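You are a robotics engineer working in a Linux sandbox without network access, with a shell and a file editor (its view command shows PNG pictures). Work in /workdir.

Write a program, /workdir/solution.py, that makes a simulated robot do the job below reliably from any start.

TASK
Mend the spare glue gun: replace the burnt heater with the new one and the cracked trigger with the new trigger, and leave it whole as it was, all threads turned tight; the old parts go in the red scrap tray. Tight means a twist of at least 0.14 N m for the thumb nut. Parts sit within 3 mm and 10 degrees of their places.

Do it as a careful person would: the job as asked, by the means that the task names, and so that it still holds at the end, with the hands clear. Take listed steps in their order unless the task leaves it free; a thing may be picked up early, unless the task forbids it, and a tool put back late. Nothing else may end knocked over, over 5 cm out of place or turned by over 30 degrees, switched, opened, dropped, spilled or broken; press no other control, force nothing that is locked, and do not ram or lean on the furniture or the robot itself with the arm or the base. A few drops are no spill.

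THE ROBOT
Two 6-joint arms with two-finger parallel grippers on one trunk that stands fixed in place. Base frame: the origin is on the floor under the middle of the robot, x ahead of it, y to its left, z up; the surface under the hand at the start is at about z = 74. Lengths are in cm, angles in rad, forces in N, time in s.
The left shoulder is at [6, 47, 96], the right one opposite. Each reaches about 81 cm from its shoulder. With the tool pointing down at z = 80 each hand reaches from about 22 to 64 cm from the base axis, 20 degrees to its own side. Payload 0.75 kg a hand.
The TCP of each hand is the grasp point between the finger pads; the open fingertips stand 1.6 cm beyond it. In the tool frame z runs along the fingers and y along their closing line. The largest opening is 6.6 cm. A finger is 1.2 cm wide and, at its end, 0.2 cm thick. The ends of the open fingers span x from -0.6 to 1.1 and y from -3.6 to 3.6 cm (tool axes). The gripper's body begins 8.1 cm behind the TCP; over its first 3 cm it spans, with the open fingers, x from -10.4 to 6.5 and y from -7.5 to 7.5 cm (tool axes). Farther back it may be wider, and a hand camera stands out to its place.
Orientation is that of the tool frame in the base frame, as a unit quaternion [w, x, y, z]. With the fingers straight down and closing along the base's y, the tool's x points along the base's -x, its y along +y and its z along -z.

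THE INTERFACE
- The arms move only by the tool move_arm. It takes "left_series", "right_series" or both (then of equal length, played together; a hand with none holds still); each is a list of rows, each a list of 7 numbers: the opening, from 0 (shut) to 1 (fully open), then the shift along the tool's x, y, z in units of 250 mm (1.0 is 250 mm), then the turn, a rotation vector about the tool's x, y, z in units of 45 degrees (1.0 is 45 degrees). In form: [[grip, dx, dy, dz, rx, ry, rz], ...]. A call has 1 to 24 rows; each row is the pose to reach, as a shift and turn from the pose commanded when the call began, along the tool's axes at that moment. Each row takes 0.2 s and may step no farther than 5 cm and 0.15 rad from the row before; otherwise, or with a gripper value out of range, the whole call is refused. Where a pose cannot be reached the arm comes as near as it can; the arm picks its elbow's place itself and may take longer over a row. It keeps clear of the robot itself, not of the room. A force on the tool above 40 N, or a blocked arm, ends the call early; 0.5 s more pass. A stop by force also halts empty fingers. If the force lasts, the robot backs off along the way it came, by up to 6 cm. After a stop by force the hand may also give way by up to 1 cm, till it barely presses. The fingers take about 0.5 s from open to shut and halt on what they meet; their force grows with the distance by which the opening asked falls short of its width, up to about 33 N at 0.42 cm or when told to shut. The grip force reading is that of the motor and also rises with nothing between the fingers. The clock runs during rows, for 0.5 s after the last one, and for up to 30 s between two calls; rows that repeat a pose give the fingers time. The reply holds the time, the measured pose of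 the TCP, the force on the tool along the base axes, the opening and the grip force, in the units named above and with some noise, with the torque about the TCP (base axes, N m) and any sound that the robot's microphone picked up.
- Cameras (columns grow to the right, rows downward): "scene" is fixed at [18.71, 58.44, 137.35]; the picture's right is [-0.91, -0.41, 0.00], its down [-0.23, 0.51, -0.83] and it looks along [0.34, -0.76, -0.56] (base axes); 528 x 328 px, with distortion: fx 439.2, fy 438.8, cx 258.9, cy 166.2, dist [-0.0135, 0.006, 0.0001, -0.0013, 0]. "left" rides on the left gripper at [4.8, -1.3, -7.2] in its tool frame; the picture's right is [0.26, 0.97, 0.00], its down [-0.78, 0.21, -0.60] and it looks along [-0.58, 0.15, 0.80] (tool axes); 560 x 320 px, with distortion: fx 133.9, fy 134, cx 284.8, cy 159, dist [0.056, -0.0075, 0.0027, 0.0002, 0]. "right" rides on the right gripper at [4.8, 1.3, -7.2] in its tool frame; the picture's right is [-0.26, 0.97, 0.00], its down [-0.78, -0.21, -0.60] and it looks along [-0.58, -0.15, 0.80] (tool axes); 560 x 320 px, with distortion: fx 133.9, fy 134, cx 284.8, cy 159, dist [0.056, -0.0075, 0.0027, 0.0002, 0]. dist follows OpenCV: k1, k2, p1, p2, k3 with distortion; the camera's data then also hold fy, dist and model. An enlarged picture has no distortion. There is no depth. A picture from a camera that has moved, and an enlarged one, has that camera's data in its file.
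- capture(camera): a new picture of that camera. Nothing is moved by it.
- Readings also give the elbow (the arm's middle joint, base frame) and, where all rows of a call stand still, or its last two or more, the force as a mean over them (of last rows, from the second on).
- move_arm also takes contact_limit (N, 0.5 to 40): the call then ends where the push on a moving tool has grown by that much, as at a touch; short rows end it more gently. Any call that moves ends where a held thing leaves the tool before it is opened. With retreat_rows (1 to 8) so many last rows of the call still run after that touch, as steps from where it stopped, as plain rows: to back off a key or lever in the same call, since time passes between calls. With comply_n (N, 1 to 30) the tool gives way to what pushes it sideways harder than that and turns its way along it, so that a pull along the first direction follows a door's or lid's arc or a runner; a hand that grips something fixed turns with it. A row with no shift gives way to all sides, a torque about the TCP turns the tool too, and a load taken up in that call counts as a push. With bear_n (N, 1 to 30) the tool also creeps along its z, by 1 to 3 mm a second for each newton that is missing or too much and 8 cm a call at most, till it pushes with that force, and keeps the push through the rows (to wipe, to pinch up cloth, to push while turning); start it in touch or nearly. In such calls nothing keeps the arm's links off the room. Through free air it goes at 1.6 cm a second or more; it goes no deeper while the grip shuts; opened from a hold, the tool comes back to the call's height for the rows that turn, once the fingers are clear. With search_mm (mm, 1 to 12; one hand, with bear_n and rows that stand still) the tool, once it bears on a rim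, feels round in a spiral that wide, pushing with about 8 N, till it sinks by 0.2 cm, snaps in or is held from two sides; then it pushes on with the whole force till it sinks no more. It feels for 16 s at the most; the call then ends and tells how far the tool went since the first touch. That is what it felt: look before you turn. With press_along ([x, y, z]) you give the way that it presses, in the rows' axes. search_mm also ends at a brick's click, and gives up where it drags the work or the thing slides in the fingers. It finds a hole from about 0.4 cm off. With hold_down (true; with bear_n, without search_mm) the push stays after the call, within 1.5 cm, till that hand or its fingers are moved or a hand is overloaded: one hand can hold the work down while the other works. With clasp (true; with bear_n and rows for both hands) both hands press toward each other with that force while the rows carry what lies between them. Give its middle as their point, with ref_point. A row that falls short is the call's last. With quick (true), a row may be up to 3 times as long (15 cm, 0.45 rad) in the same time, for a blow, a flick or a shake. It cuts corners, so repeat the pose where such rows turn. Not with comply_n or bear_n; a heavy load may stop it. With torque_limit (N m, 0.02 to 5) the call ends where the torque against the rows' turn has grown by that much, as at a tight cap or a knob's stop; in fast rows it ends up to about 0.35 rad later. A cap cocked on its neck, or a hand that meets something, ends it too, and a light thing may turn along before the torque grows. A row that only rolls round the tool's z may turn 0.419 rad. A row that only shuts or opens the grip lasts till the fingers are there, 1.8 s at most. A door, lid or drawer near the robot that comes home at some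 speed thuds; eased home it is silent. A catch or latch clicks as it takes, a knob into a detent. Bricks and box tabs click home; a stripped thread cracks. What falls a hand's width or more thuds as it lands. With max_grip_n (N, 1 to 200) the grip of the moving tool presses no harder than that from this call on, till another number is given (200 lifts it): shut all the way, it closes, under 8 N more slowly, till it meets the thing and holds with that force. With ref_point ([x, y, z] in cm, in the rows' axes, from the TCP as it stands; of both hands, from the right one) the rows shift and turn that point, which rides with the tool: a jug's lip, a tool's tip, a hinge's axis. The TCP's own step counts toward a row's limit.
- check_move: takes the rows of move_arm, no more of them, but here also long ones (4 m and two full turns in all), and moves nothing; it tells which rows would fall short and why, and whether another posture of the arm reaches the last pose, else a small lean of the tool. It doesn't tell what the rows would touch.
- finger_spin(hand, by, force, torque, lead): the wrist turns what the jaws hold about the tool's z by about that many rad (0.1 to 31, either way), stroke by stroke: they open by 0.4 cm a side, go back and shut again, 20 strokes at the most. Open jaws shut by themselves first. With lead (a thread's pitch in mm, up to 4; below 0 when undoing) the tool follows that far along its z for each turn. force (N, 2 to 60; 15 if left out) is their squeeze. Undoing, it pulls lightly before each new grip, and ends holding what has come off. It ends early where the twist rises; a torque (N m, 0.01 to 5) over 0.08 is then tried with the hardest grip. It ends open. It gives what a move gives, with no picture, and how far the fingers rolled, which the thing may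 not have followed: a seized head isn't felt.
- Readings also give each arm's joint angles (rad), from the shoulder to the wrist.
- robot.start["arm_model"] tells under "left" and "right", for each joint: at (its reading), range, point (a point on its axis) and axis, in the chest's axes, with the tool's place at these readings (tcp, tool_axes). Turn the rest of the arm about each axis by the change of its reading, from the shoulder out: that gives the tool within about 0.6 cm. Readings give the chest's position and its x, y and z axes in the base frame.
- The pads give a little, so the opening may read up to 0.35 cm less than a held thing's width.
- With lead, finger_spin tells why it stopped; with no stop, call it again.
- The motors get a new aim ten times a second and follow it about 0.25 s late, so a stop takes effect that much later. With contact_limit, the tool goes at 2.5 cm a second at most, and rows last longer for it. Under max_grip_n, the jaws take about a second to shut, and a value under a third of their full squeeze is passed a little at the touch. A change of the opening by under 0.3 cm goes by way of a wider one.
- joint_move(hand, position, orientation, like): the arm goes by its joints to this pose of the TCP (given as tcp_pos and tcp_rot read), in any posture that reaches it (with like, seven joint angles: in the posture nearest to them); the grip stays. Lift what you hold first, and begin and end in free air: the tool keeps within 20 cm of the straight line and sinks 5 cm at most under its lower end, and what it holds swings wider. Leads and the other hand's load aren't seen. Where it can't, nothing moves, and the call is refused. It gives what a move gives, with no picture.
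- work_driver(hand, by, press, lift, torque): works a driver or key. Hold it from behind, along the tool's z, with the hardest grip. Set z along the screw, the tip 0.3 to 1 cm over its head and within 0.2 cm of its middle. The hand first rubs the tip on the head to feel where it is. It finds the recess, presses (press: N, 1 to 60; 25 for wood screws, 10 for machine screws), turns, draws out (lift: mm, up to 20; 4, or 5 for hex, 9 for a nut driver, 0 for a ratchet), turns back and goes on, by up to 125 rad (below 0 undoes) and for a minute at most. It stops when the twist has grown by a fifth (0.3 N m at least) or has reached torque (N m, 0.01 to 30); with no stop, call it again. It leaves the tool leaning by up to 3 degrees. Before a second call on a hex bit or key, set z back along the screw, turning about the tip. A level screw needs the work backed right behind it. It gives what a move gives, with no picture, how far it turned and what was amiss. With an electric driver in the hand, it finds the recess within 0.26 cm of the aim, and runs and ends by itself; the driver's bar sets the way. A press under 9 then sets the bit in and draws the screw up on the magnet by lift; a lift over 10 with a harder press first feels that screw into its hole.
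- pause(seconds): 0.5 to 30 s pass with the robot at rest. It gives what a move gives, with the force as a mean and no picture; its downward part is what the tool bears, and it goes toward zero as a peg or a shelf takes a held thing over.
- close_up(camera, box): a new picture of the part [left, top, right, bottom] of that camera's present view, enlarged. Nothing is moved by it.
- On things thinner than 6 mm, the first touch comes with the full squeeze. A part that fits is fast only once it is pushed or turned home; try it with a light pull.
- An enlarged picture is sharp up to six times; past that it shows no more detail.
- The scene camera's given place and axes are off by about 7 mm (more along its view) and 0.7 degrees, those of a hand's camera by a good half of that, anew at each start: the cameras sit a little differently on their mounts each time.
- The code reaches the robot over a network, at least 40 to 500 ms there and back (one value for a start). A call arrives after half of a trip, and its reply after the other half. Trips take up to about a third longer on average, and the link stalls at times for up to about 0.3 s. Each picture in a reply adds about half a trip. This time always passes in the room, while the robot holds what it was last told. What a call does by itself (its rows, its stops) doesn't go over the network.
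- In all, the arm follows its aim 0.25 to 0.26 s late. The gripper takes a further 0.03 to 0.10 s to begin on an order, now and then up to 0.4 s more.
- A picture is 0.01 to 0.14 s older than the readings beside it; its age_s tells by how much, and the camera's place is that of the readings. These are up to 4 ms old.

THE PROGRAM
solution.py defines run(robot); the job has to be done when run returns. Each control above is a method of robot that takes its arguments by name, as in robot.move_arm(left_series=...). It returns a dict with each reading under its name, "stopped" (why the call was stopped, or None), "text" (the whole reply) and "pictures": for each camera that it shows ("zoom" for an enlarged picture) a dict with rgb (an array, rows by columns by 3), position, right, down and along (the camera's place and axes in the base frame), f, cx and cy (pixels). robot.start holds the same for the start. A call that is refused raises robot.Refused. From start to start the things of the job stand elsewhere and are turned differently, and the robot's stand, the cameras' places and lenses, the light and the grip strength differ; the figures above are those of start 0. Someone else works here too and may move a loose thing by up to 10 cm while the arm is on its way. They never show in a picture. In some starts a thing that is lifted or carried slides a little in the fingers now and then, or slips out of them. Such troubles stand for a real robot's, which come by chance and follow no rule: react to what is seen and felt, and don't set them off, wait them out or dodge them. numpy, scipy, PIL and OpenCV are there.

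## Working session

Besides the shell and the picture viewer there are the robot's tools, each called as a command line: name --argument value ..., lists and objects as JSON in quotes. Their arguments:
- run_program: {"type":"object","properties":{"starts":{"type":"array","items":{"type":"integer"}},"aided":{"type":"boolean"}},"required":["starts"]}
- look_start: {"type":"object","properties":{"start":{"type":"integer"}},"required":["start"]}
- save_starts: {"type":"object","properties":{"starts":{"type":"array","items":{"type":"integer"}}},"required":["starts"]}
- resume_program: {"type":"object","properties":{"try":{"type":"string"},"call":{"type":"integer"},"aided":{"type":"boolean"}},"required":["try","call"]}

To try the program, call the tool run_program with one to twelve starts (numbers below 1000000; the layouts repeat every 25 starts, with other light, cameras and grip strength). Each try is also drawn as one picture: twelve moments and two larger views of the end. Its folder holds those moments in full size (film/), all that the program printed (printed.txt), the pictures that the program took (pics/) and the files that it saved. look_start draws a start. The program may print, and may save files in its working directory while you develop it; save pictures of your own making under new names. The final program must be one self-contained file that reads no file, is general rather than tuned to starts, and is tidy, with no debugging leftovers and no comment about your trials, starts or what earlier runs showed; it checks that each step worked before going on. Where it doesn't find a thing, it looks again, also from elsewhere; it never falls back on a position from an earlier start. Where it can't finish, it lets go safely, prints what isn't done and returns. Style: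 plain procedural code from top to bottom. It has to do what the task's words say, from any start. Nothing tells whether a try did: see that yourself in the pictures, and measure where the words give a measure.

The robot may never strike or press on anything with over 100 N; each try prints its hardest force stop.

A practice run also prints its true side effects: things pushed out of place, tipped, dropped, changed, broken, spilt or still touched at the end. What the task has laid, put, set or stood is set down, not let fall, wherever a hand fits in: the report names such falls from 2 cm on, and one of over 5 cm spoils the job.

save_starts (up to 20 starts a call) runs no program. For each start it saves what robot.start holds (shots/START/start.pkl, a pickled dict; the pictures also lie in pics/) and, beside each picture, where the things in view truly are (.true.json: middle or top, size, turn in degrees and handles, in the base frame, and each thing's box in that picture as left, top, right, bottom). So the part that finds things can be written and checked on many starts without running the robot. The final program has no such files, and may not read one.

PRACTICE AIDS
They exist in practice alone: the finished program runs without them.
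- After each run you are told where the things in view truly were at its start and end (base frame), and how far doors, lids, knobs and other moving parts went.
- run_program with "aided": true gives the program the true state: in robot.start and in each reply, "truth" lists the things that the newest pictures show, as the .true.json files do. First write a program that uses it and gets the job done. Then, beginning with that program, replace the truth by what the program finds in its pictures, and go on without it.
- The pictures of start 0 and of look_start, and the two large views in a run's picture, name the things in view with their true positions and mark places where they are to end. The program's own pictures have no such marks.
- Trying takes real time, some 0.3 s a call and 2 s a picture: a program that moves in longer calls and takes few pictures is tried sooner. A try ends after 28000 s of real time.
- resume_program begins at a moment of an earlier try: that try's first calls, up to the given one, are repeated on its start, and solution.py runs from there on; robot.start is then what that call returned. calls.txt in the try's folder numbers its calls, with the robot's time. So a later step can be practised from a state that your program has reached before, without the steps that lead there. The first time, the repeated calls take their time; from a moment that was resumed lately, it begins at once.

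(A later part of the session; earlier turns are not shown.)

```bash
cd /workdir && cat src/h_job.py src/g_nuts.py
```

```text
# ---------------------------------------------------------------- the job

def new_job(robot):
    job = {"hands": [new_hand(robot, "left"), new_hand(robot, "right")], "things": [], "overviews": {}, "blocked": [],
           "floor": BENCH + BOARD, "squeeze": 15}
    job["gun"] = new_thing(job, "glue gun", "body")
    return job


def seats_for(job, thing, seat):
    return [(0, job["gun"], seat @ flat(yaw=turn)) for turn in thing["turns"]]


def park(job, thing):
    near = apply(job["gun"]["pose"], (-4, -12, 0) if thing["kind"] == "cover" else (10, 2, 0))
    bring(job, thing, lambda: on_board(job, thing, near))


def scrap(job, thing, tray):
    def places():
        if tray["lost"]:
            find(job, tray)
        inside = free_places(job, thing, tray, TRAY_ROOM, 0.7, thing["pose"][:3, 3], 0.7)
        return sorted([(cost * 0.2 - 0.6 * norm(middle_of(thing, seat)[:2]), anchor, seat) for cost, anchor, seat in inside], key=lambda place: place[0])

    bring(job, thing, places)


def link_seat(job, trigger, feeder):
    """The link's pose in the gun, with its eyes on the pins of the trigger and the feeder as they stand."""
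    a, b = apply(inv(job["gun"]["pose"]), [apply(trigger["pose"], (*TRIGGER_PIN, 1.8)), apply(feeder["pose"], (0, 0, 1.8))])
    return flat(*(a + b)[:2] / 2, SEATS["link"][2, 3], np.degrees(np.arctan2(*(b - a)[1::-1])))


def free_hands(job):
    """Opens and lifts the hands that are at work and hold nothing."""
    for hand in job["hands"]:
        if not hand["resting"] and hand["holds"] is None:
            if hand["sent grip"] == 0:
                open_up(hand, job, max(hand["opening"], 1.0))
            rise(hand, job)


def repeat(step, job, *things):
    """Does a step, beginning it anew after a setback."""
    for _ in range(TRIES):
        try:
            return step(job, *things)
        except Setback as setback:
            print("Again:", setback)
            last = setback
            free_hands(job)
    raise Trouble(str(last))


def put_in(job, thing):
    bring(job, thing, lambda: seats_for(job, thing, SEATS[thing["kind"]]))


def take_off(job, nut):
    if on_stud(job, nut):
        undo(job, nut)
    park(job, nut)


def put_link(job, link, trigger, feeder):
    for hand in job["hands"]:
        if not hand["resting"] and hand["holds"] is None:
            see_thing(hand, job, feeder)
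    bring(job, link, lambda: seats_for(job, link, link_seat(job, trigger, feeder)))


def stand_back(job):
    """Sets down what a hand still holds and takes both hands out of the way."""
    for hand in job["hands"]:
        if hand["holds"]:
            try:
                park(job, hand["holds"])
            except Trouble:
                if hand["holds"]:
                    move(hand, raised(hand["at"], job["floor"] - lowest(hand, hand["at"])), contact_limit=6)
                    hand["holds"] = None
    free_hands(job)
    for hand in job["hands"]:
        rest(hand, job)


def steps_for(job):
    """The things of the job, and what is to be done with them once the gun is found."""
    gun = job["gun"]
    cover, link, feeder = [new_thing(job, name, name, gun) for name in ("cover", "link", "feeder")]
    old_heater = new_thing(job, "burnt heater", "heater", gun, colour="dark", spot=(-0.5, 0, 1.6), area=13)
    old_trigger = new_thing(job, "cracked trigger", "trigger", gun, colour=None)
    nuts = [new_thing(job, name, "nut", gun, flat(*stud, NUT_TIGHT), stud=stud, height=NUT_TIGHT, left=THREAD)
            for name, stud in zip(("upper nut", "lower nut"), STUDS)]
    tray, heater, trigger = new_thing(job, "scrap tray", "tray"), new_thing(job, "new heater", "heater"), new_thing(job, "new trigger", "trigger")
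    return [*[("find", find, thing) for thing in (tray, heater, trigger)],
            *[("take off", take_off, nut) for nut in nuts],
            ("take off", park, cover), ("take off", park, link),
            ("scrap", scrap, old_heater, tray), ("scrap", scrap, old_trigger, tray),
            ("put in", put_in, heater), ("put in", put_in, trigger),
            ("put back", put_link, link, trigger, feeder), ("put back", put_in, cover),
            *[("do up", do_up, nut) for nut in nuts]]


def run(robot):
    job = new_job(robot)
    steps = [("find", find, job["gun"]), ("mend", None, job["gun"])]
    try:
        repeat(find, job, job["gun"])
        steps = steps_for(job)
        while steps:
            repeat(steps[0][1], job, *steps[0][2:])
            steps.pop(0)
            dev_step(job, steps)  # DEV
    except (Trouble, Setback, robot.Refused) as trouble:
        print("Stopped: %s." % trouble)
    try:
        stand_back(job)
    except (Trouble, Setback, robot.Refused) as trouble:
        print("The hands aren't clear: %s." % trouble)
    print("Not done: " + ", ".join("%s the %s" % (verb, thing["name"]) for verb, _, thing, *_ in steps) if steps else "The glue gun is mended.")
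# ---------------------------------------------------------------- thumb nuts

# The thread's pitch (cm); its length, the part of it that is turned in small steps, and the turn lost in a stroke down it (degrees).
PITCH, THREAD, LAST_TURN, SLACK = 0.08, 2160, 280, 5
# The grips (N) to start a nut on its thread and to turn it.
LIGHT, FIRM = 10, 26
# The twists to be read on a nut that has come home and on a tight one (N m): well over the 0.14 asked for, as the joints' friction adds to them.
SNUG, TIGHT = 0.11, 0.24
# A far nut is turned with the tool leaning out to it. Leans, and how far the hand then turns to either side (degrees).
STROKES = ((0, 150), (10, 75), (15, 70), (20, 65), (25, 60), (30, 55), (30, 45), (32, 35))


def nut_grip(hand, nut, turn, lean):
    """The tool's pose on a nut, turned so far from the arm's own heading.

    An upright tool has its axis close to the nut's. A nut that stands off the cover is gripped lower down."""
    foot = nut["pose"][:3, 3] - (0, 0, np.clip(nut["height"] - NUT_TIGHT - 0.05, 0, 0.15))
    yaw = bearing(hand, foot) + turn
    slant = np.sin(np.radians(lean))
    return pose(foot + (0, 0, 0.38 + 0.2 * slant), tool_down(yaw, lean, yaw)) @ pose((-PAD - 0.4 * slant if lean else -0.12, 0, -TIP))


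def turn_of(hand, nut, lean):
    """How far the tool is turned from the arm's own heading."""
    return wrap(yaw_of(hand["at"] @ inv(nut_grip(hand, nut, 0, lean))))


def stroke_for(job, nut):
    """The hand that turns a nut best, its lean, and its turn to either side. A leaning stroke keeps well short of the arm's full stretch."""
    for room in (0.055, 0.0):
        for lean, sweep in STROKES:
            for hand in sorted(job["hands"], key=lambda hand: hand["resting"]):
                if all(margin(hand, nut_grip(hand, nut, turn, lean)) > room * (lean > 0) for turn in (-sweep, 0, sweep)):
                    return hand, lean, sweep
    raise Trouble("no hand can turn the %s" % nut["name"])


def thread_left(nut):
    """How far a nut is from its tight place, going by its height (degrees)."""
    return (nut["height"] - nut["tight"]) / PITCH * 360


def on_stud(job, nut):
    if nut["lost"]:
        find(job, nut)
    beside = norm(apply(inv(job["gun"]["pose"]), middle_of(nut))[:2] - nut["stud"])
    return nut["on"] is job["gun"] and beside < 0.4 and tilt_of(nut["pose"]) < 45


def see_nut(hand, job, nut):
    """Corrects the gun's pose and the height of a nut on its stud. Returns whether the nut was seen."""
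    gun, seat, only_height = job["gun"], flat(*nut["stud"], nut["height"]), (0.02, 0.02, 0.3, 0.1, 0.1, 0.1)
    pic = close_view(hand, around(nut["pose"][:3, 3], 4.5))
    if not see_gun(job, pic):
        raise Setback("the gun doesn't show under the %s" % nut["name"])
    guess = gun["pose"] @ seat
    M, score = fit([pic], NUT, guess, only_height, reach=14)
    if score < 0.5:
        both = fit([pic], join(NUT, moved(outside_of(job, gun)[0], inv(seat))), guess, (0.3, 0.3, 0.1, 1.5, 1.5, 1), 0.8, 1, reach=14)[0]
        other, other_score = fit([pic], NUT, both, only_height, reach=14)
        if other_score > max(score + 0.12, nut["seen"]):
            shift(job, gun, flat(*both[:3, 3], yaw_of(both)) @ inv(seat))
            guess, M, score = both, other, other_score
    if score > nut["seen"]:
        nut["height"] += (inv(guess) @ M)[2, 3]
        nut["pose"] = gun["pose"] @ flat(*nut["stud"], nut["height"])
    print("   nut", nut["pose"][:3, 3].round(2), round(nut["height"], 3), round(score, 2))  # DEV
    return score > nut["seen"]


def come_to_nut(hand, job, nut, lean):
    """Puts the open fingers round a nut on its stud."""
    take_turn(hand, job)
    rise(hand, job, 6)
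    ask_opening(hand, nut["width"] + SPARE)
    travel(hand, at_height(hand, nut_grip(hand, nut, 0, lean), job["floor"] + 6.5))
    glide(hand, raised(nut_grip(hand, nut, 0, lean), 2.0))
    if not see_nut(hand, job, nut):
        nut["lost"] = True
        raise Setback("the %s isn't on its stud" % nut["name"])
    settle(hand, raised(nut_grip(hand, nut, 0, lean), 1.4), 0.2, 0.35, 3)
    glide(hand, nut_grip(hand, nut, 0, lean), straight=True)


def turn_to(hand, nut, turn, lean, lift=0.0, **options):
    """Turns the tool about a nut's axis to a heading, and raises it or lets it bear down by a little."""
    angle = turn - turn_of(hand, nut, lean)
    count = int(abs(angle) / (7.9 if lean else 23.2)) + 1
    shares = np.arange(1, count + 1) / count
    if lean:
        arc = [raised(about(nut["pose"][:3, 3], rot([0, 0, np.radians(angle * s)])) @ hand["at"], lift * min(1, 4 * s)) for s in shares]
        return follow(hand, arc, bearing_down=lift <= 0, **options)
    hand["way"] = (np.arange(6) == 1) * (1 - np.sign(lift)) / 2
    aim = aim_for(hand, inverse(hand, raised(hand["at"], min(lift, 0)), hand["joints"]), hand["way"])
    return play(hand, [aim] * (lift <= 0) + [aim @ flat(yaw=-angle * s) for s in shares], **options)


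def stroke(hand, job, nut, first, last, lean, force, lift=0.0):
    """Takes a new grip on a nut at one heading and turns it to another. Returns how far the fingers turned."""
    ask_opening(hand, nut["width"] + SPARE)
    turn_to(hand, nut, first, lean, 0.1)
    seen = see_nut(hand, job, nut)
    grip = nut_grip(hand, nut, first, lean)
    if not settle(hand, grip, 0.2, 0.2, 0) and not settle(hand, grip, 0.13, 0.2, 3) and not settle(hand, grip, 0.35, 0.35, 2):
        raise Setback("the fingers don't get round the %s" % nut["name"])
    ask_opening(hand, 0)
    before = miss_of(hand, grip)  # DEV
    turn_to(hand, nut, last, lean, lift, max_grip_n=force)
    print("   stroke", np.round(before, 2), np.round(miss_of(hand, nut_grip(hand, nut, last, lean)), 2), hand["opening"], hand["push"], job_clock(job))  # DEV
    if hand["opening"] < 1.4:
        nut["lost"] = not seen
        raise Setback("the fingers missed the %s" % nut["name"])
    return turn_of(hand, nut, lean) - first


def comes_off(hand, job, nut, grip):
    """Lifts a nut, gripped at this pose of the tool, little by little. Where the gun comes along, puts both back and returns False."""
    gun, seat, spread = job["gun"], flat(*nut["stud"], NUT_FREE), (0.3, 0.3, 0.5, 3, 3, 1.5)
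    start, view = raised(grip, max(miss_of(hand, grip)[1], 0)), around(nut["pose"][:3, 3], 5)
    shape = moved(outside_of(job, gun)[0], inv(seat))
    before = fit([close_view(hand, view)], shape, gun["pose"] @ seat, spread, 0.4, 1, [(NUT, nut["pose"])], 14)[0]
    nut["pose"] = hand["at"] @ inv(start) @ flat(*before[:3, 3], yaw_of(before))
    take_hold(hand, nut)
    for height in np.arange(0.45, 2, 0.25):
        glide(hand, raised(start, height), free=False, straight=True)
        lift = miss_of(hand, start)[1]
        if lift > 0.35:
            pic = close_view(hand, view)
            fits = [fit([pic], shape, guess, spread, 0.4, 1, [(NUT, nut["pose"])], 14) for guess in (before, nut["pose"])]
            risen = max(fits, key=lambda t: t[1])[0][2, 3] - before[2, 3]
            print("   risen", round(risen, 2), "of", np.round(miss_of(hand, start), 2), [round(f[1], 2) for f in fits])  # DEV
            if risen > 0.5 * lift:
                break
            if lift > 0.7:
                return True
    glide(hand, grip, free=False, straight=True)
    hand["holds"], nut["on"], nut["pose"] = None, gun, gun["pose"] @ seat
    return False


def undo(job, nut):
    """Turns a nut off its stud and ends holding it. Once it may be free, a light pull comes before each new grip.

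    One that goes on clinging is turned in a little and out again."""
    hand, lean, sweep = stroke_for(job, nut)
    come_to_nut(hand, job, nut, lean)
    for _ in range(THREAD // sweep + 4):
        turned = stroke(hand, job, nut, -sweep, sweep, lean, FIRM)
        nut.setdefault("tight", nut["height"])
        nut["left"] = max(nut["left"], THREAD - thread_left(nut) - 350) - turned
        print("   left", round(nut["left"]), round(THREAD - thread_left(nut)))  # DEV
        grip = nut_grip(hand, nut, sweep, lean)
        if nut["left"] < (20 if miss_of(hand, grip)[1] > 0.35 else -30) and comes_off(hand, job, nut, grip):
            return
        if nut["left"] < -400:
            nut["left"] = -sum(stroke(hand, job, nut, sweep, -sweep, lean, LIGHT) for _ in range(110 // sweep + 1))
    raise Trouble("the %s doesn't come off" % nut["name"])


def tighten(hand, job, nut, lean, sweep, force):
    """Turns a nut on in small steps, with a grip that slips before the thread would strip. Returns the twists that it read, least first."""
    turn, twists = sweep - 6, [0.0, 0.0]
    stroke(hand, job, nut, sweep, turn, lean, force)
    height = np.clip(miss_of(hand, nut_grip(hand, nut, turn, lean))[1], -0.1, 0.15)
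    while turn > -sweep and sorted(twists)[-2] < TIGHT:
        turn = max(turn - (6 if twists[-1] > SNUG else 13), -sweep)
        grip = raised(nut_grip(hand, nut, turn, lean), height)
        twists.append(glide(hand, grip, free=False)[hand["name"] + "_moment"][2])
        print("   step", turn, twists[-1], hand["opening"], np.round(miss_of(hand, grip), 2), hand["push"])  # DEV
        if hand["opening"] < 1.6 or miss_of(hand, grip)[0] > 0.45:
            return sorted(twists[:-1])
    return sorted(twists)


def run_down(hand, job, nut, lean, sweep):
    """Turns a nut down its thread, all but the last turn. A stroke counts from its beginning, so that none can overrun."""
    for _ in range(THREAD // sweep):
        if nut["left"] < LAST_TURN + 60:
            return
        half, caught = min(sweep, (nut["left"] - LAST_TURN) / 2), nut["height"] < nut["tight"] + 0.4
        nut["left"] -= 2 * half
        stroke(hand, job, nut, half, -half, lean, FIRM if caught else LIGHT, 0.0 if caught else -0.2)
        nut["left"] = max(nut["left"] + SLACK, thread_left(nut) - 2 * half - 400)
        print("   left", round(nut["left"]), round(thread_left(nut) - 2 * half))  # DEV
    raise Trouble("the %s doesn't take its thread" % nut["name"])


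def do_up(job, nut):
    """Sets a nut on its stud, runs it down the thread and tightens it."""
    if not on_stud(job, nut):
        bring(job, nut, lambda: seats_for(job, nut, flat(*nut["stud"], NUT_FREE)))
        nut["left"], nut["height"] = THREAD, NUT_FREE
    hand, lean, sweep = stroke_for(job, nut)
    come_to_nut(hand, job, nut, lean)
    run_down(hand, job, nut, lean, sweep)
    force = FIRM
    for _ in range(14):
        twist = tighten(hand, job, nut, max(lean, 4), min(sweep, 60), force)[-2]
        print("   twist", twist, job_clock(job))  # DEV
        if twist >= TIGHT:
            open_up(hand, job, nut["width"])
            if see_nut(hand, job, nut) and nut["height"] < nut["tight"] + 0.2:
                return rise(hand, job, 6)
            raise Setback("the %s is tight but not home" % nut["name"])
        force = min(force + 2 * (twist > SNUG), 32)
    raise Trouble("the %s doesn't get tight" % nut["name"])
```

```bash
cd /workdir && cat src/f_carry.py
```

```text
# ---------------------------------------------------------------- planning a carry

LEANS = (0, 8, -8, 15, -15, 21, -21, 26, -26, 31, -31, 36, -36)
# By how much the fingers open wider than a thing, as a rule and where room is short; the tilt that tips a thing off its edge.
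SPARE, NARROW = 1.3, 0.6
TOPPLE = 45
TRIES = 4
# How much room a grip leaves to the joints' ends and to other things: the usual share, and those to fall back on.
CARES = (1.0, 0.7, 0.3)


def grips_on(thing):
    """The poses that the tool may take on a thing, in the thing's axes, each with what speaks against it."""
    grips = []
    for number, yaw in enumerate(thing["headings"]):
        for lean in LEANS:
            tips = np.add(thing["grip"], (0, 0, 0.4 * abs(np.sin(np.radians(lean)))))
            grips.append((pose(tips, tool_down(yaw, lean, yaw)) @ pose((-PAD, 0, -TIP)), 1.5 * number if thing["kind"] == "trigger" else 0))
    return grips


def choose_grip(thing):
    """Gives a thing its usual grip or, each time that the fingers found no room, the next of its spare ones. Returns whether it is a spare."""
    kind = KINDS[thing["kind"]]
    grips = [{}] + kind.get("spares", [])
    spare = grips[thing["cramped"] % len(grips)]
    thing.update({key: spare.get(key, kind[key]) for key in ("grip", "headings", "width")})
    return bool(spare)


def failed_twice(thing, hand, grip):
    """Whether a hand has twice tried in vain to take a thing with much the same grip."""
    return sum(name == hand["name"] and np.abs(other - grip)[:3, :3].max() < 0.15 for name, other in thing["tried"]) > 1


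def cost_of(hand):
    return 1.5 * hand["resting"] + 1.5 * (not hand["trued"])


def obstacles(job, *but):
    return np.vstack([apply(thing["pose"], thing["dots"]) for thing in known(job, *but)] + job["blocked"])


def clearance(job, tool, width, opening, dots):
    """How far the fingers, between two openings, and the gripper's body stay from the dots and the bench."""
    x, y, z = apply(inv(tool), dots).T
    up, y = np.clip(TIP - z, 0, 5.6), np.abs(y)
    fingers = np.max([z - TIP, -0.16 - 0.36 * up - x, x - 0.84 - 0.2 * up, width / 2 - y, y - opening / 2 - 0.18 - 0.42 * up], 0)
    body = np.max([z + 8.1, -10.4 - x, x - 6.5, y - 7.5], 0)
    camera = np.max([z + 6.8, 2.5 - x, x - 7.2, y - 3.5], 0)
    corners = apply(tool, [(-10.4, 0, -8.1), (6.5, 7.5, -8.1), (6.5, -7.5, -8.1), (7.2, 0, -6.8)])
    return min(fingers.min(), body.min() - 0.4, camera.min() - 0.4, corners[:, 2].min() - job["floor"] - 0.6)


def strain(hand, job, tool, width, dots, care):
    """What speaks against a hand's gripping at this pose; None if it can't."""
    lean = 180 - tilt_of(tool)
    room = min(margin(hand, tool), margin(hand, raised(tool, 4.5))) if lean < 52 else -1
    if room < 0.04 * (care - 1):
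        return None
    gap = clearance(job, tool, width, width + (SPARE if care == 1 else NARROW), dots)
    if gap < 0.2 * care - 0.12:
        return None
    behind = apply(inv(job["gun"]["pose"]) @ tool, level(rect(-10.4, 7.2, -7.5, 7.5), -8.1))
    over_leaflet = np.maximum(behind[:, 1] - 0.7 * behind[:, 2] - 16, 0) * (np.abs(behind[:, 0]) < 30)
    stretched = max(1.05 - posture(hand, tool)[2] + hand["offsets"][2], 0)
    return (lean / 22) ** 2 + 5 * stretched ** 2 + 8 * max(0.08 - room, 0) + 2 * max(0.25 - gap, 0) + 2 * over_leaflet.max()


def holds_at(job, thing, M, choices, dots, care):
    """Those of the choices (cost, hand, grip) that work with the thing at pose M, cheapest first."""
    found = [(strain(hand, job, M @ grip, thing["width"], dots, care), cost, hand, grip) for cost, hand, grip in choices]
    return sorted([(more + cost, hand, grip) for more, cost, hand, grip in found if more is not None], key=lambda hold: hold[0])


def free_places(job, thing, anchor, room, gap, near, step=2.0):
    """Places (cost, anchor, pose in its axes) within a room where the thing would lie a gap clear of all else, nearest first."""
    (x, y, z), half = room
    others = apply(inv(anchor["pose"]), obstacles(job, thing, *([anchor] if anchor["kind"] == "tray" else [])))
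    tree, dots = cKDTree(others[:, :2]), thing["dots"][np.unique(np.round(thing["dots"][:, :2] / 0.8), axis=0, return_index=True)[1]]
    middle = np.r_[middle_of(thing, np.eye(4))[:2], 0]
    spots = np.array([(x + a * step, y + b * step, z) for a in range(-int(half[0] / step), int(half[0] / step) + 1)
                      for b in range(-int(half[1] / step), int(half[1] / step) + 1)])
    places = []
    for yaw in range(0, 360, 30):
        turned = flat(yaw=yaw) @ pose(-middle)
        points = spots[:, None] + apply(turned, dots)
        fits = (np.abs(points[..., :2] - (x, y)) < half).all((1, 2)) & (apply(anchor["pose"], points)[..., 0].min(1) > 24)
        gaps = tree.query(points[fits][..., :2], distance_upper_bound=gap + 1.5)[0].min(1, initial=gap + 1.5)
        places += [(0.1 * norm(apply(anchor["pose"], spot)[:2] - near[:2]) + 0.5 * (gap + 1.5 - g), anchor, pose(spot) @ turned)
                   for spot, g in zip(spots[fits], gaps) if g > gap]
    return sorted(places, key=lambda place: place[0])


def on_board(job, thing, near):
    return free_places(job, thing, job["gun"], BOARD_ROOM, 2.4, near)


def best_place(job, thing, holds, places, dots, care, onward=None):
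    """The cheapest (cost, hand, grip, place) among the holds and the places, or None. onward: choices of which one has to work there too."""
    best = None
    for number, place in enumerate(places):
        M = place[1]["pose"] @ place[2]
        if best is not None and holds[0][0] + place[0] >= best[0] - 0.3:
            break
        useful = [hold for hold in holds if distance(hold[1], M[:3, 3]) < 75 and (best is None or hold[0] + place[0] < best[0])]
        thorough = number < 12 or number % 37 == 0
        there = holds_at(job, thing, M, useful if thorough else useful[:4], dots, care)
        next_holds = [(0,)] if onward is None or not there else holds_at(job, thing, M, onward[:10], dots, care)
        if there and next_holds:
            cost = there[0][0] + place[0] + next_holds[0][0] - (onward[0][0] if onward else 0)
            if best is None or cost < best[0]:
                best = (cost, *there[0][1:], place)
    return best


def plan(job, thing, places):
    """The hand, the grip and the place for the thing's next carry, and whether that is one of the places or a stop on the way."""
    dots = obstacles(job, thing)
    choices = [(cost + cost_of(hand), hand, grip) for hand in job["hands"] for grip, cost in grips_on(thing)]
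    holder = [hand for hand in job["hands"] if hand["holds"] is thing]
    for care in CARES:
        open_to = [choice for choice in choices if care == CARES[-1] or not failed_twice(thing, *choice[1:])]
        holds = [(0, holder[0], inv(thing["held"]))] if holder else holds_at(job, thing, thing["pose"], open_to, dots, care)
        if not holds:
            continue
        best = best_place(job, thing, holds, places, dots, care)
        if best:
            return (*best[1:], True)
        for _, anchor, seat in places[::len(places) // 40 + 1]:
            onward = holds_at(job, thing, anchor["pose"] @ seat, choices, dots, care)
            near = (thing["pose"][:3, 3] + (anchor["pose"] @ seat)[:3, 3]) / 2
            best = onward and best_place(job, thing, holds, on_board(job, thing, near), dots, care, onward)
            if best:
                return (*best[1:], False)
    thing["cramped"] += not holder
    raise Setback("the hands can't take the %s to its place" % thing["name"])


# ---------------------------------------------------------------- picking up and putting down

IN_PLACE = (0.3, 0.3, 0.05, 0.1, 0.1, 0.5)
IN_SEAT = (0.15, 0.15, 0.015, 0.2, 0.2, 3)
LYING = (0.5, 0.5, 0.05, 0.3, 0.3, 5)
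AT_ANY_HEIGHT = (0.5, 0.5, 0.4, 0.3, 0.3, 5)
NUDGES = [(0, 0), (0, 0), (0.1, 0), (-0.1, 0), (0, 0.1), (0, -0.1), (0.2, 0), (-0.2, 0)]


def view_of(hand, *items):
    """A close picture of things (thing, pose), large ones only as far as they lie near the fingertips."""
    tips = apply(hand["at"], (0, 0, TIP))
    points = np.vstack([apply(M, thing["dots"][::5]) for thing, M in items])
    return close_view(hand, np.vstack([points[norm((points - tips)[:, :2], axis=1) < 8], around(tips - (0, 0, 1), 2.5)]))


def see_gun(job, pic):
    """Corrects the gun's pose. Returns whether it was seen."""
    gun = job["gun"]
    (shape, others), guess = outside_of(job, gun), levelled(gun, gun["pose"])
    M, score = fit([pic], shape, guess, IN_PLACE, 0.4, 1, others)
    if score < SEEN:
        M, score = max((M, score), fit([pic], shape, guess, IN_PLACE, 2.0, 8, others), key=lambda t: t[1])
    if score > FAINT:
        shift(job, gun, M)
    print("   gun", ps(job["gun"]["pose"]), round(score, 2))  # DEV
    return score > FAINT


def see_thing(hand, job, thing):
    """Corrects the pose of a thing that lies under the hand. Returns whether it was seen there."""
    gun = job["gun"]
    pic = view_of(hand, (thing, thing["pose"]), *[(gun, gun["pose"])] * (thing["on"] is gun))
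    if thing["on"] is gun and not see_gun(job, pic):
        return False
    shape, others = outside_of(job, thing)
    if tilt_of(thing["pose"]) > LEVEL:
        frame = pose(middle_of(thing))
        M, score = fit([pic], moved(shape, inv(frame) @ thing["pose"]), frame, (0.5, 0.5, 0.03, 3, 3, 5), 0.8, 6, others)
        thing["pose"] = M @ inv(frame) @ thing["pose"]
        print("   see askew", ps(thing["pose"]), round(score, 2))  # DEV
        return score > 0.8 * thing["seen"]
    if thing["on"] is gun:
        M, score = fit([pic], shape, thing["pose"], IN_SEAT, others=others)
    else:
        M, score = fit([pic], shape, thing["pose"], LYING, 0.8, 6, others)
    level_pose, level_score = fit([pic], shape, M, AT_ANY_HEIGHT, others=others, reach=16)
    loose, loose_score = fit([pic], shape, M, ANYHOW, others=others, reach=16)
    print("   see", thing["name"], ps(inv(gun["pose"]) @ M), round(score, 2), "level", (inv(M) @ level_pose)[:3, 3].round(2), round(level_score, 2), "loose", ps(inv(M) @ loose), round(loose_score, 2))  # DEV
    if level_score > score + 0.08:
        M, score = level_pose, level_score
    if loose_score > score + 0.12 and (tilt_of(inv(M) @ loose) > 7 or score < thing["seen"]):
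        M, score = loose, loose_score
    if score > thing["seen"]:
        shift(job, thing, M)
    return score > thing["seen"]


def see_load(hand, job, pic):
    """Corrects where the held thing sits in the fingers, if it shows. It can slide and swing between the pads, but hardly otherwise."""
    thing = hand["holds"]
    shape, others = outside_of(job, thing)
    guess, pads = pic["tool"] @ thing["held"], pic["tool"] @ pose((PAD, 0, TIP - 0.4))
    M, score = fit([pic], shape, guess, (0.15, 0.15, 0.02, 0.4, 0.4, 2), others=others)
    shape, play_in_pads = moved(shape, inv(pads) @ guess), (0.5, 0.2, 0.3, 1, 8, 3)
    tries = [fit([pic], shape, pads, play_in_pads, others=others, reach=20)]
    if max(score, tries[0][1]) < 0.9 * thing["best score"]:
        tries += [fit([pic], shape, pads @ pose((0, 0, slide), rot([0, np.radians(swing), 0])), play_in_pads, 1.0, 4, others, 20)
                  for swing in (-25, -12, 0, 12, 25) for slide in (0, 0.5)]
    loose, loose_score = max(tries, key=lambda t: t[1])
    print("   load", ps(inv(guess) @ M), round(score, 2), "loose", ps(inv(pads) @ loose), round(loose_score, 2))  # DEV
    if loose_score > score + 0.08:
        M, score = loose @ inv(pads) @ guess, loose_score
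    if score > 0.8 * thing["seen"]:
        thing["held"], thing["pose"], thing["best score"] = inv(pic["tool"]) @ M, M, max(score, 0.6)


def take_hold(hand, thing):
    """Notes that the shut fingers have a thing between them."""
    if not thing["width"] - 0.5 < hand["opening"] < thing["width"] + 0.3:
        raise Setback("the fingers didn't close on the %s" % thing["name"])
    thing["held"], thing["best score"] = inv(hand["at"]) @ thing["pose"], 0.6
    hand["holds"], thing["on"] = thing, None


def lift_out(hand, entry):
    """Lifts the load straight up and gently, till it is clear of its seat."""
    start = hand["at"]
    for height in np.arange(0.4, entry + 1.6, 0.5):
        glide(hand, raised(start, height), free=False, straight=True)
        if hand["at"][2, 3] > start[2, 3] + entry + 0.2:
            return
    raise Setback("the %s sticks in its seat" % hand["holds"]["name"])


def opening_for(job, tool, width, dots):
    """How wide to open the fingers for a thing of some width, so that they don't spread against the dots."""
    return width + next((spare for spare in (SPARE, 0.95) if clearance(job, tool, width, width + spare, dots) > 0.07), NARROW)


def pick(hand, job, thing, grip, opening=None):
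    top = apply(thing["pose"], thing["dots"])[:, 2].max()
    entry = thing["entry"] if thing["on"] is job["gun"] else 0
    rise(hand, job)
    ask_opening(hand, opening or opening_for(job, thing["pose"] @ grip, thing["width"], obstacles(job, thing)))
    travel(hand, at_height(hand, thing["pose"] @ grip, job["floor"] + CARRY + 0.4))
    glide(hand, at_height(hand, thing["pose"] @ grip, top + 1.2))
    if not see_thing(hand, job, thing):
        thing["lost"] = True
        raise Setback("the %s isn't where it was" % thing["name"])
    tool = thing["pose"] @ grip
    settle(hand, at_height(hand, tool, top + 0.5), 0.15, 0.35, 3)
    glide(hand, raised(tool, 0.15), straight=True)
    if not settle(hand, tool, 0.1, 0.13, 5) and not settle(hand, tool, 0.25, 0.25, 2):
        thing["cramped"] += thing["on"] is None and hand["push"] > TOUCH
        raise Setback("the fingers don't get round the %s" % thing["name"])
    miss = (hand["at"] - tool)[:3, 3]  # DEV
    set_opening(hand, 0, max_grip_n=job["squeeze"])
    print("   gripped", thing["name"], hand["opening"], miss.round(2), (hand["at"] - tool)[:3, 3].round(2), hand["joints"].round(2))  # DEV
    if abs(miss_of(hand, tool)[1]) > 0.45:
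        raise Setback("the fingers closed too high or too low on the %s" % thing["name"])
    thing["pose"] = pose(-(inv(hand["at"]) @ tool)[1, 3] * hand["at"][:3, 1]) @ thing["pose"]
    if tilt_of(thing["pose"]) > ASKEW:
        thing["width"] = min(thing["width"], max(hand["opening"], KINDS[thing["kind"]]["width"]))
    take_hold(hand, thing)
    if entry:
        lift_out(hand, entry)
    rise(hand, job, CARRY)


def lower(hand, goal, height):
    """Lowers the load from a height over its goal till it bears on something. Returns how far above the goal that is."""
    trace = [(hand["at"] - raised(goal, height))[:3, 3].round(2)]  # DEV
    while height > -0.9:
        height -= 0.4
        glide(hand, raised(goal, height), free=False, straight=True)
        trace.append(((hand["at"] - goal)[:3, 3].round(2).tolist(), hand["push"]))  # DEV
        if miss_of(hand, goal)[1] > height + 0.15 and hand["push"] > TOUCH:
            break
    print("   lower", *trace)  # DEV
    return miss_of(hand, goal)[1]


def open_up(hand, job, width):
    """Opens the fingers from a thing of some width, but not so far that they spread against the gun's walls."""
    gun = job["gun"]
    opening = opening_for(job, raised(hand["at"], -0.15), width, np.zeros((1, 3)) if gun["lost"] else apply(gun["pose"], gun["dots"]))
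    set_opening(hand, opening)
    if hand["opening"] < min(opening, FULL_OPENING) - 0.22:
        set_opening(hand, hand["opening"] - 0.35)


def let_go(hand, job, place):
    """Opens the fingers, lifts them clear and looks whether the thing lies at its place."""
    thing, (_, anchor, seat) = hand["holds"], place
    hand["holds"], thing["pose"], thing["cramped"], thing["tried"] = None, anchor["pose"] @ seat, 0, ()
    thing["on"] = anchor if seat[2, 3] > 0.1 else None
    open_up(hand, job, thing["width"])
    glide(hand, at_height(hand, hand["at"], apply(thing["pose"], thing["dots"])[:, 2].max() + 1.2), straight=True)
    if not see_thing(hand, job, thing):
        thing["lost"] = True
        raise Setback("the %s doesn't lie where it was put" % thing["name"])


def tool_for(hand, job, place):
    """The tool's pose with which the held thing is at a place."""
    thing = hand["holds"]
    tool = place[1]["pose"] @ place[2] @ inv(thing["held"])
    if strain(hand, job, tool, thing["width"], obstacles(job, thing), -0.2) is None:
        raise Setback("the %s has shifted in the fingers" % thing["name"])
    return tool


def set_down(hand, job, thing, place):
    """Sets the held thing down on the board or in the tray."""
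    _, anchor, seat = place
    travel(hand, at_height(hand, tool_for(hand, job, place), job["floor"] + CARRY))
    see_load(hand, job, view_of(hand, (thing, thing["pose"])))
    if anchor["kind"] == "tray":
        if refit(job, [close_view(hand, apply(anchor["pose"], anchor["dots"][::20]))], anchor, LYING, 1.0, 4) < SEEN:
            anchor["lost"] = True
            raise Setback("the tray isn't where it was")
    goal = tool_for(hand, job, place)
    for height in (2.2, 0.6):
        glide(hand, raised(goal, height), straight=True)
        if hand["push"] > TOUCH:
            break
    if lower(hand, goal, height) > (1.0 if anchor["kind"] == "tray" else 0.55):
        if anchor["kind"] == "tray":
            anchor["lost"] = True
        else:
            job["blocked"].append(apply(anchor["pose"] @ seat, thing["dots"]))
        raise Setback("something lies where the %s was to go" % thing["name"])
    let_go(hand, job, place)


def aside(hand, job, tool):
    """A pose near the given one from which the camera sees past the load to the most of the gun."""
    gun, thing = job["gun"], hand["holds"]

    def sight(M):
        pic = {**hand["lens"], "f": 400.0, "fy": 400.0, "cx": 1000, "cy": 1000, "rgb": np.zeros((2000, 2000, 1), np.uint8), "dist": np.zeros(5)}
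        V = inv(M @ hand["mount"])
        blockers = [apply(V @ M, finger_triangles(hand["opening"])), apply(V @ M @ thing["held"], thing["shape"]["tris"])]
        return len(edge_samples(pic, gun["shape"], V @ gun["pose"], blockers)[0]) * (margin(hand, M) > 0)

    return max([pose(6 * heading(way)) @ tool for way in range(0, 360, 45)], key=sight)


def look_at_seat(hand, job, with_gun=True):
    """Corrects where the load sits in the fingers and where the gun lies under it."""
    gun, thing = job["gun"], hand["holds"]
    pic = view_of(hand, (thing, thing["pose"]), (gun, gun["pose"]))
    see_load(hand, job, pic)
    if with_gun and not see_gun(job, pic):
        raise Setback("the gun doesn't show under the %s" % thing["name"])


def fit_in(hand, job, thing, place):
    """Lowers the held thing into its seat in the gun; where it lands on the rim, looks again and tries a little to the side.

    A shallow seat is told from its rim by a touch beside it."""
    entry, hides_gun, nudges, heights = thing["entry"], thing["kind"] == "cover", list(NUDGES), []
    above = at_height(hand, raised(tool_for(hand, job, place), entry + 0.6), job["floor"] + CARRY + 0.8 * hides_gun)
    if hides_gun:
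        rise(hand, job, CARRY + 0.8)
    travel(hand, aside(hand, job, above) if hides_gun else above)
    look_at_seat(hand, job)
    if hides_gun:
        move(hand, at_height(hand, tool_for(hand, job, place), job["floor"] + CARRY + 0.8), 1.5)
    glide(hand, at_height(hand, raised(tool_for(hand, job, place), entry + 0.6), job["floor"] + CARRY - 0.2))
    while nudges:
        settle(hand, raised(tool_for(hand, job, place), entry + 0.5), 0.15, 0.25, 2)
        look_at_seat(hand, job, not hides_gun)
        goal = tool_for(hand, job, place)
        goal = pose(goal[:3, :2] @ nudges.pop(0) * (1, 1, 0)) @ goal
        settle(hand, raised(goal, entry + 0.25), 0.05, 0.2, 6)
        height = lower(hand, goal, entry + 0.25)
        as_deep_as_ever = len(heights) > 4 and height < min(0.2, min(heights) + 0.05)
        if as_deep_as_ever or height < min(0.3, max([entry - 0.5] + [earlier - 0.22 for earlier in heights])):
            return let_go(hand, job, place)
        if height < 0.3 and not heights:
            nudges.insert(0, (0, 0.35))
        heights.append(height)
        lift_out(hand, goal[2, 3] + entry - hand["at"][2, 3])
    raise Setback("the %s doesn't go into its seat" % thing["name"])


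def rough_grips(thing):
    """For a thing that lies askew: grips across it with the pads upright, the width between them,
    and the pose over level ground in which to let it go so that it comes to lie flat."""
    M = thing["pose"]
    lengthwise = heading(min(thing["headings"], key=lambda yaw: abs(M[2, :3] @ heading(yaw))))
    along = M[:3, :3] @ lengthwise
    frame = flat(*apply(M, thing["grip"])[:2], 0, np.degrees(np.arctan2(along[1], along[0])))
    points = apply(inv(frame) @ M, thing["dots"])
    _, y, z = points[np.abs(points[:, 0]) < 0.7].T
    flanks = min(z[y < y.min() + 0.15].max(), z[y > y.max() - 0.15].max())
    tips = np.array([0, (y.min() + y.max()) / 2, np.clip(flanks - 0.6, z.min() + 0.35, (z.min() + z.max()) / 2 + 0.1)])
    grips = [inv(M) @ frame @ pose(tips + (0, 0, 0.4 * abs(np.sin(np.radians(lean)))), tool_down(yaw, lean, 0)) @ pose((-PAD, 0, -TIP))
             for yaw in (0, 180) for lean in LEANS]
    roll = np.degrees(turn_between(np.cross(along, frame[:3, 1]), M[:3, 2], along))
    leaning = about(middle_of(thing, np.eye(4)), rot(lengthwise * np.radians(roll - TOPPLE * np.sign(roll) * (abs(roll) > 50))))
    return grips, np.ptp(y) + 0.1, raised(leaning, -apply(leaning, thing["dots"])[:, 2].min())


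def rim_grips(job, nut):
    """The same for a nut, gripped across its rim: the tool swings it from upside down onto its rim, or from there past its balance."""
    middle, tilt, centre = middle_of(nut), tilt_of(nut["pose"]), pose(-middle_of(nut, np.eye(4)))
    way, swing = np.degrees(np.arctan2(*nut["pose"][1::-1, 2])), min(tilt, 55)
    if tilt > 150:
        way, tilt, swing = bearing(hand_for(job, middle), middle) + 180 + 50 * nut["cramped"], 180, 80
    lying, leaning = [pose(R=rot([0, np.radians(angle), 0])) @ centre for angle in (tilt, tilt - swing)]
    nut["pose"], bottom = flat(*middle, way) @ lying, apply(lying, nut["dots"])[:, 2].min()
    grips = [inv(lying) @ pose((0, 0, max(bottom + 0.15 + 0.45 * abs(np.sin(np.radians(lean))), -0.4)), tool_down(yaw, lean, 0)) @ pose((-PAD, 0, -TIP))
             for yaw in (0, 180) for lean in LEANS + (-40, -44)]
    return grips, KINDS["nut"]["width"], raised(leaning, -apply(leaning, nut["dots"])[:, 2].min())


def lay_flat(job, thing):
    """Takes up a thing that lies askew and lets it down on the board; one that stood on edge is tipped past its balance."""
    grips, thing["width"], leaning = rim_grips(job, thing) if thing["kind"] == "nut" else rough_grips(thing)
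    dots, places = obstacles(job, thing), [(cost, anchor, seat @ leaning) for cost, anchor, seat in on_board(job, thing, thing["pose"][:3, 3])]
    choices, best = [(cost_of(hand), hand, grip) for hand in job["hands"] for grip in grips], None
    for care in CARES:
        holds = holds_at(job, thing, thing["pose"], choices, dots, care)
        best = best or holds and best_place(job, thing, holds, places, dots, care)
    if not best:
        thing["cramped"] += 1
        raise Setback("no hand gets a grip on the %s as it lies" % thing["name"])
    _, hand, grip, (_, anchor, seat) = best
    print("  lay flat", thing["name"], hand["name"], thing["width"], ps(thing["pose"] @ grip), ps(anchor["pose"] @ seat @ grip))  # DEV
    take_turn(hand, job)
    pick(hand, job, thing, grip, thing["width"] + NARROW)
    goal = anchor["pose"] @ seat @ inv(thing["held"])
    travel(hand, at_height(hand, goal, job["floor"] + CARRY))
    glide(hand, raised(goal, 1.8), straight=True)
    lower(hand, goal, 1.8)
    glide(hand, raised(hand["at"], 0.1), free=False)
    hand["holds"], thing["lost"], thing["cramped"], thing["tried"] = None, True, 0, ()
    set_opening(hand, hand["opening"] + NARROW + 0.1)
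    move(hand, hand["at"] @ pose((0, 0, -3)), 1.0)


def sits_at(thing, place):
    """Whether a thing lies as it would at a place, give or take the play of its seat."""
    D = inv(place[1]["pose"] @ place[2]) @ thing["pose"]
    off = middle_of(thing, D) - middle_of(thing, np.eye(4))
    return norm(off[:2]) < 0.3 and off[2] < 0.3 and tilt_of(D) < 7 and (abs(yaw_of(D)) < 7 or thing["kind"] == "nut")


def bring(job, thing, places):
    """Takes a thing to one of the places that places() lists, by way of a stop on the board if need be."""
    for _ in range(3 * TRIES):
        try:
            if thing["lost"]:
                find(job, thing)
                if thing["kind"] == "nut" and any(sits_at(thing, place) for place in places()[:1]):
                    return
            held = any(hand["holds"] is thing for hand in job["hands"])
            if tilt_of(thing["pose"]) > ASKEW and not held:
                lay_flat(job, thing)
                continue
            spare = choose_grip(thing)
            hand, grip, place, arrives = plan(job, thing, on_board(job, thing, thing["pose"][:3, 3]) if spare else places())
            print("  plan", thing["name"], hand["name"], ps(thing["pose"] @ grip), ps(place[1]["pose"] @ place[2]), arrives, spare, job_clock(job))  # DEV
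            take_turn(hand, job)
            if not held:
                thing["tried"] += ((hand["name"], grip),)
                pick(hand, job, thing, grip)
            rise(hand, job, CARRY)
            snug = place[1] is job["gun"] and place[2][2, 3] > 0.1
            (fit_in if snug else set_down)(hand, job, thing, place)
            if snug and not sits_at(thing, place):
                raise Setback("the %s doesn't sit right" % thing["name"])
            if arrives and not spare:
                return
        except Setback as setback:
            print("Again:", setback)
            free_hands(job)
    raise Trouble("the %s didn't get to its place" % thing["name"])
```

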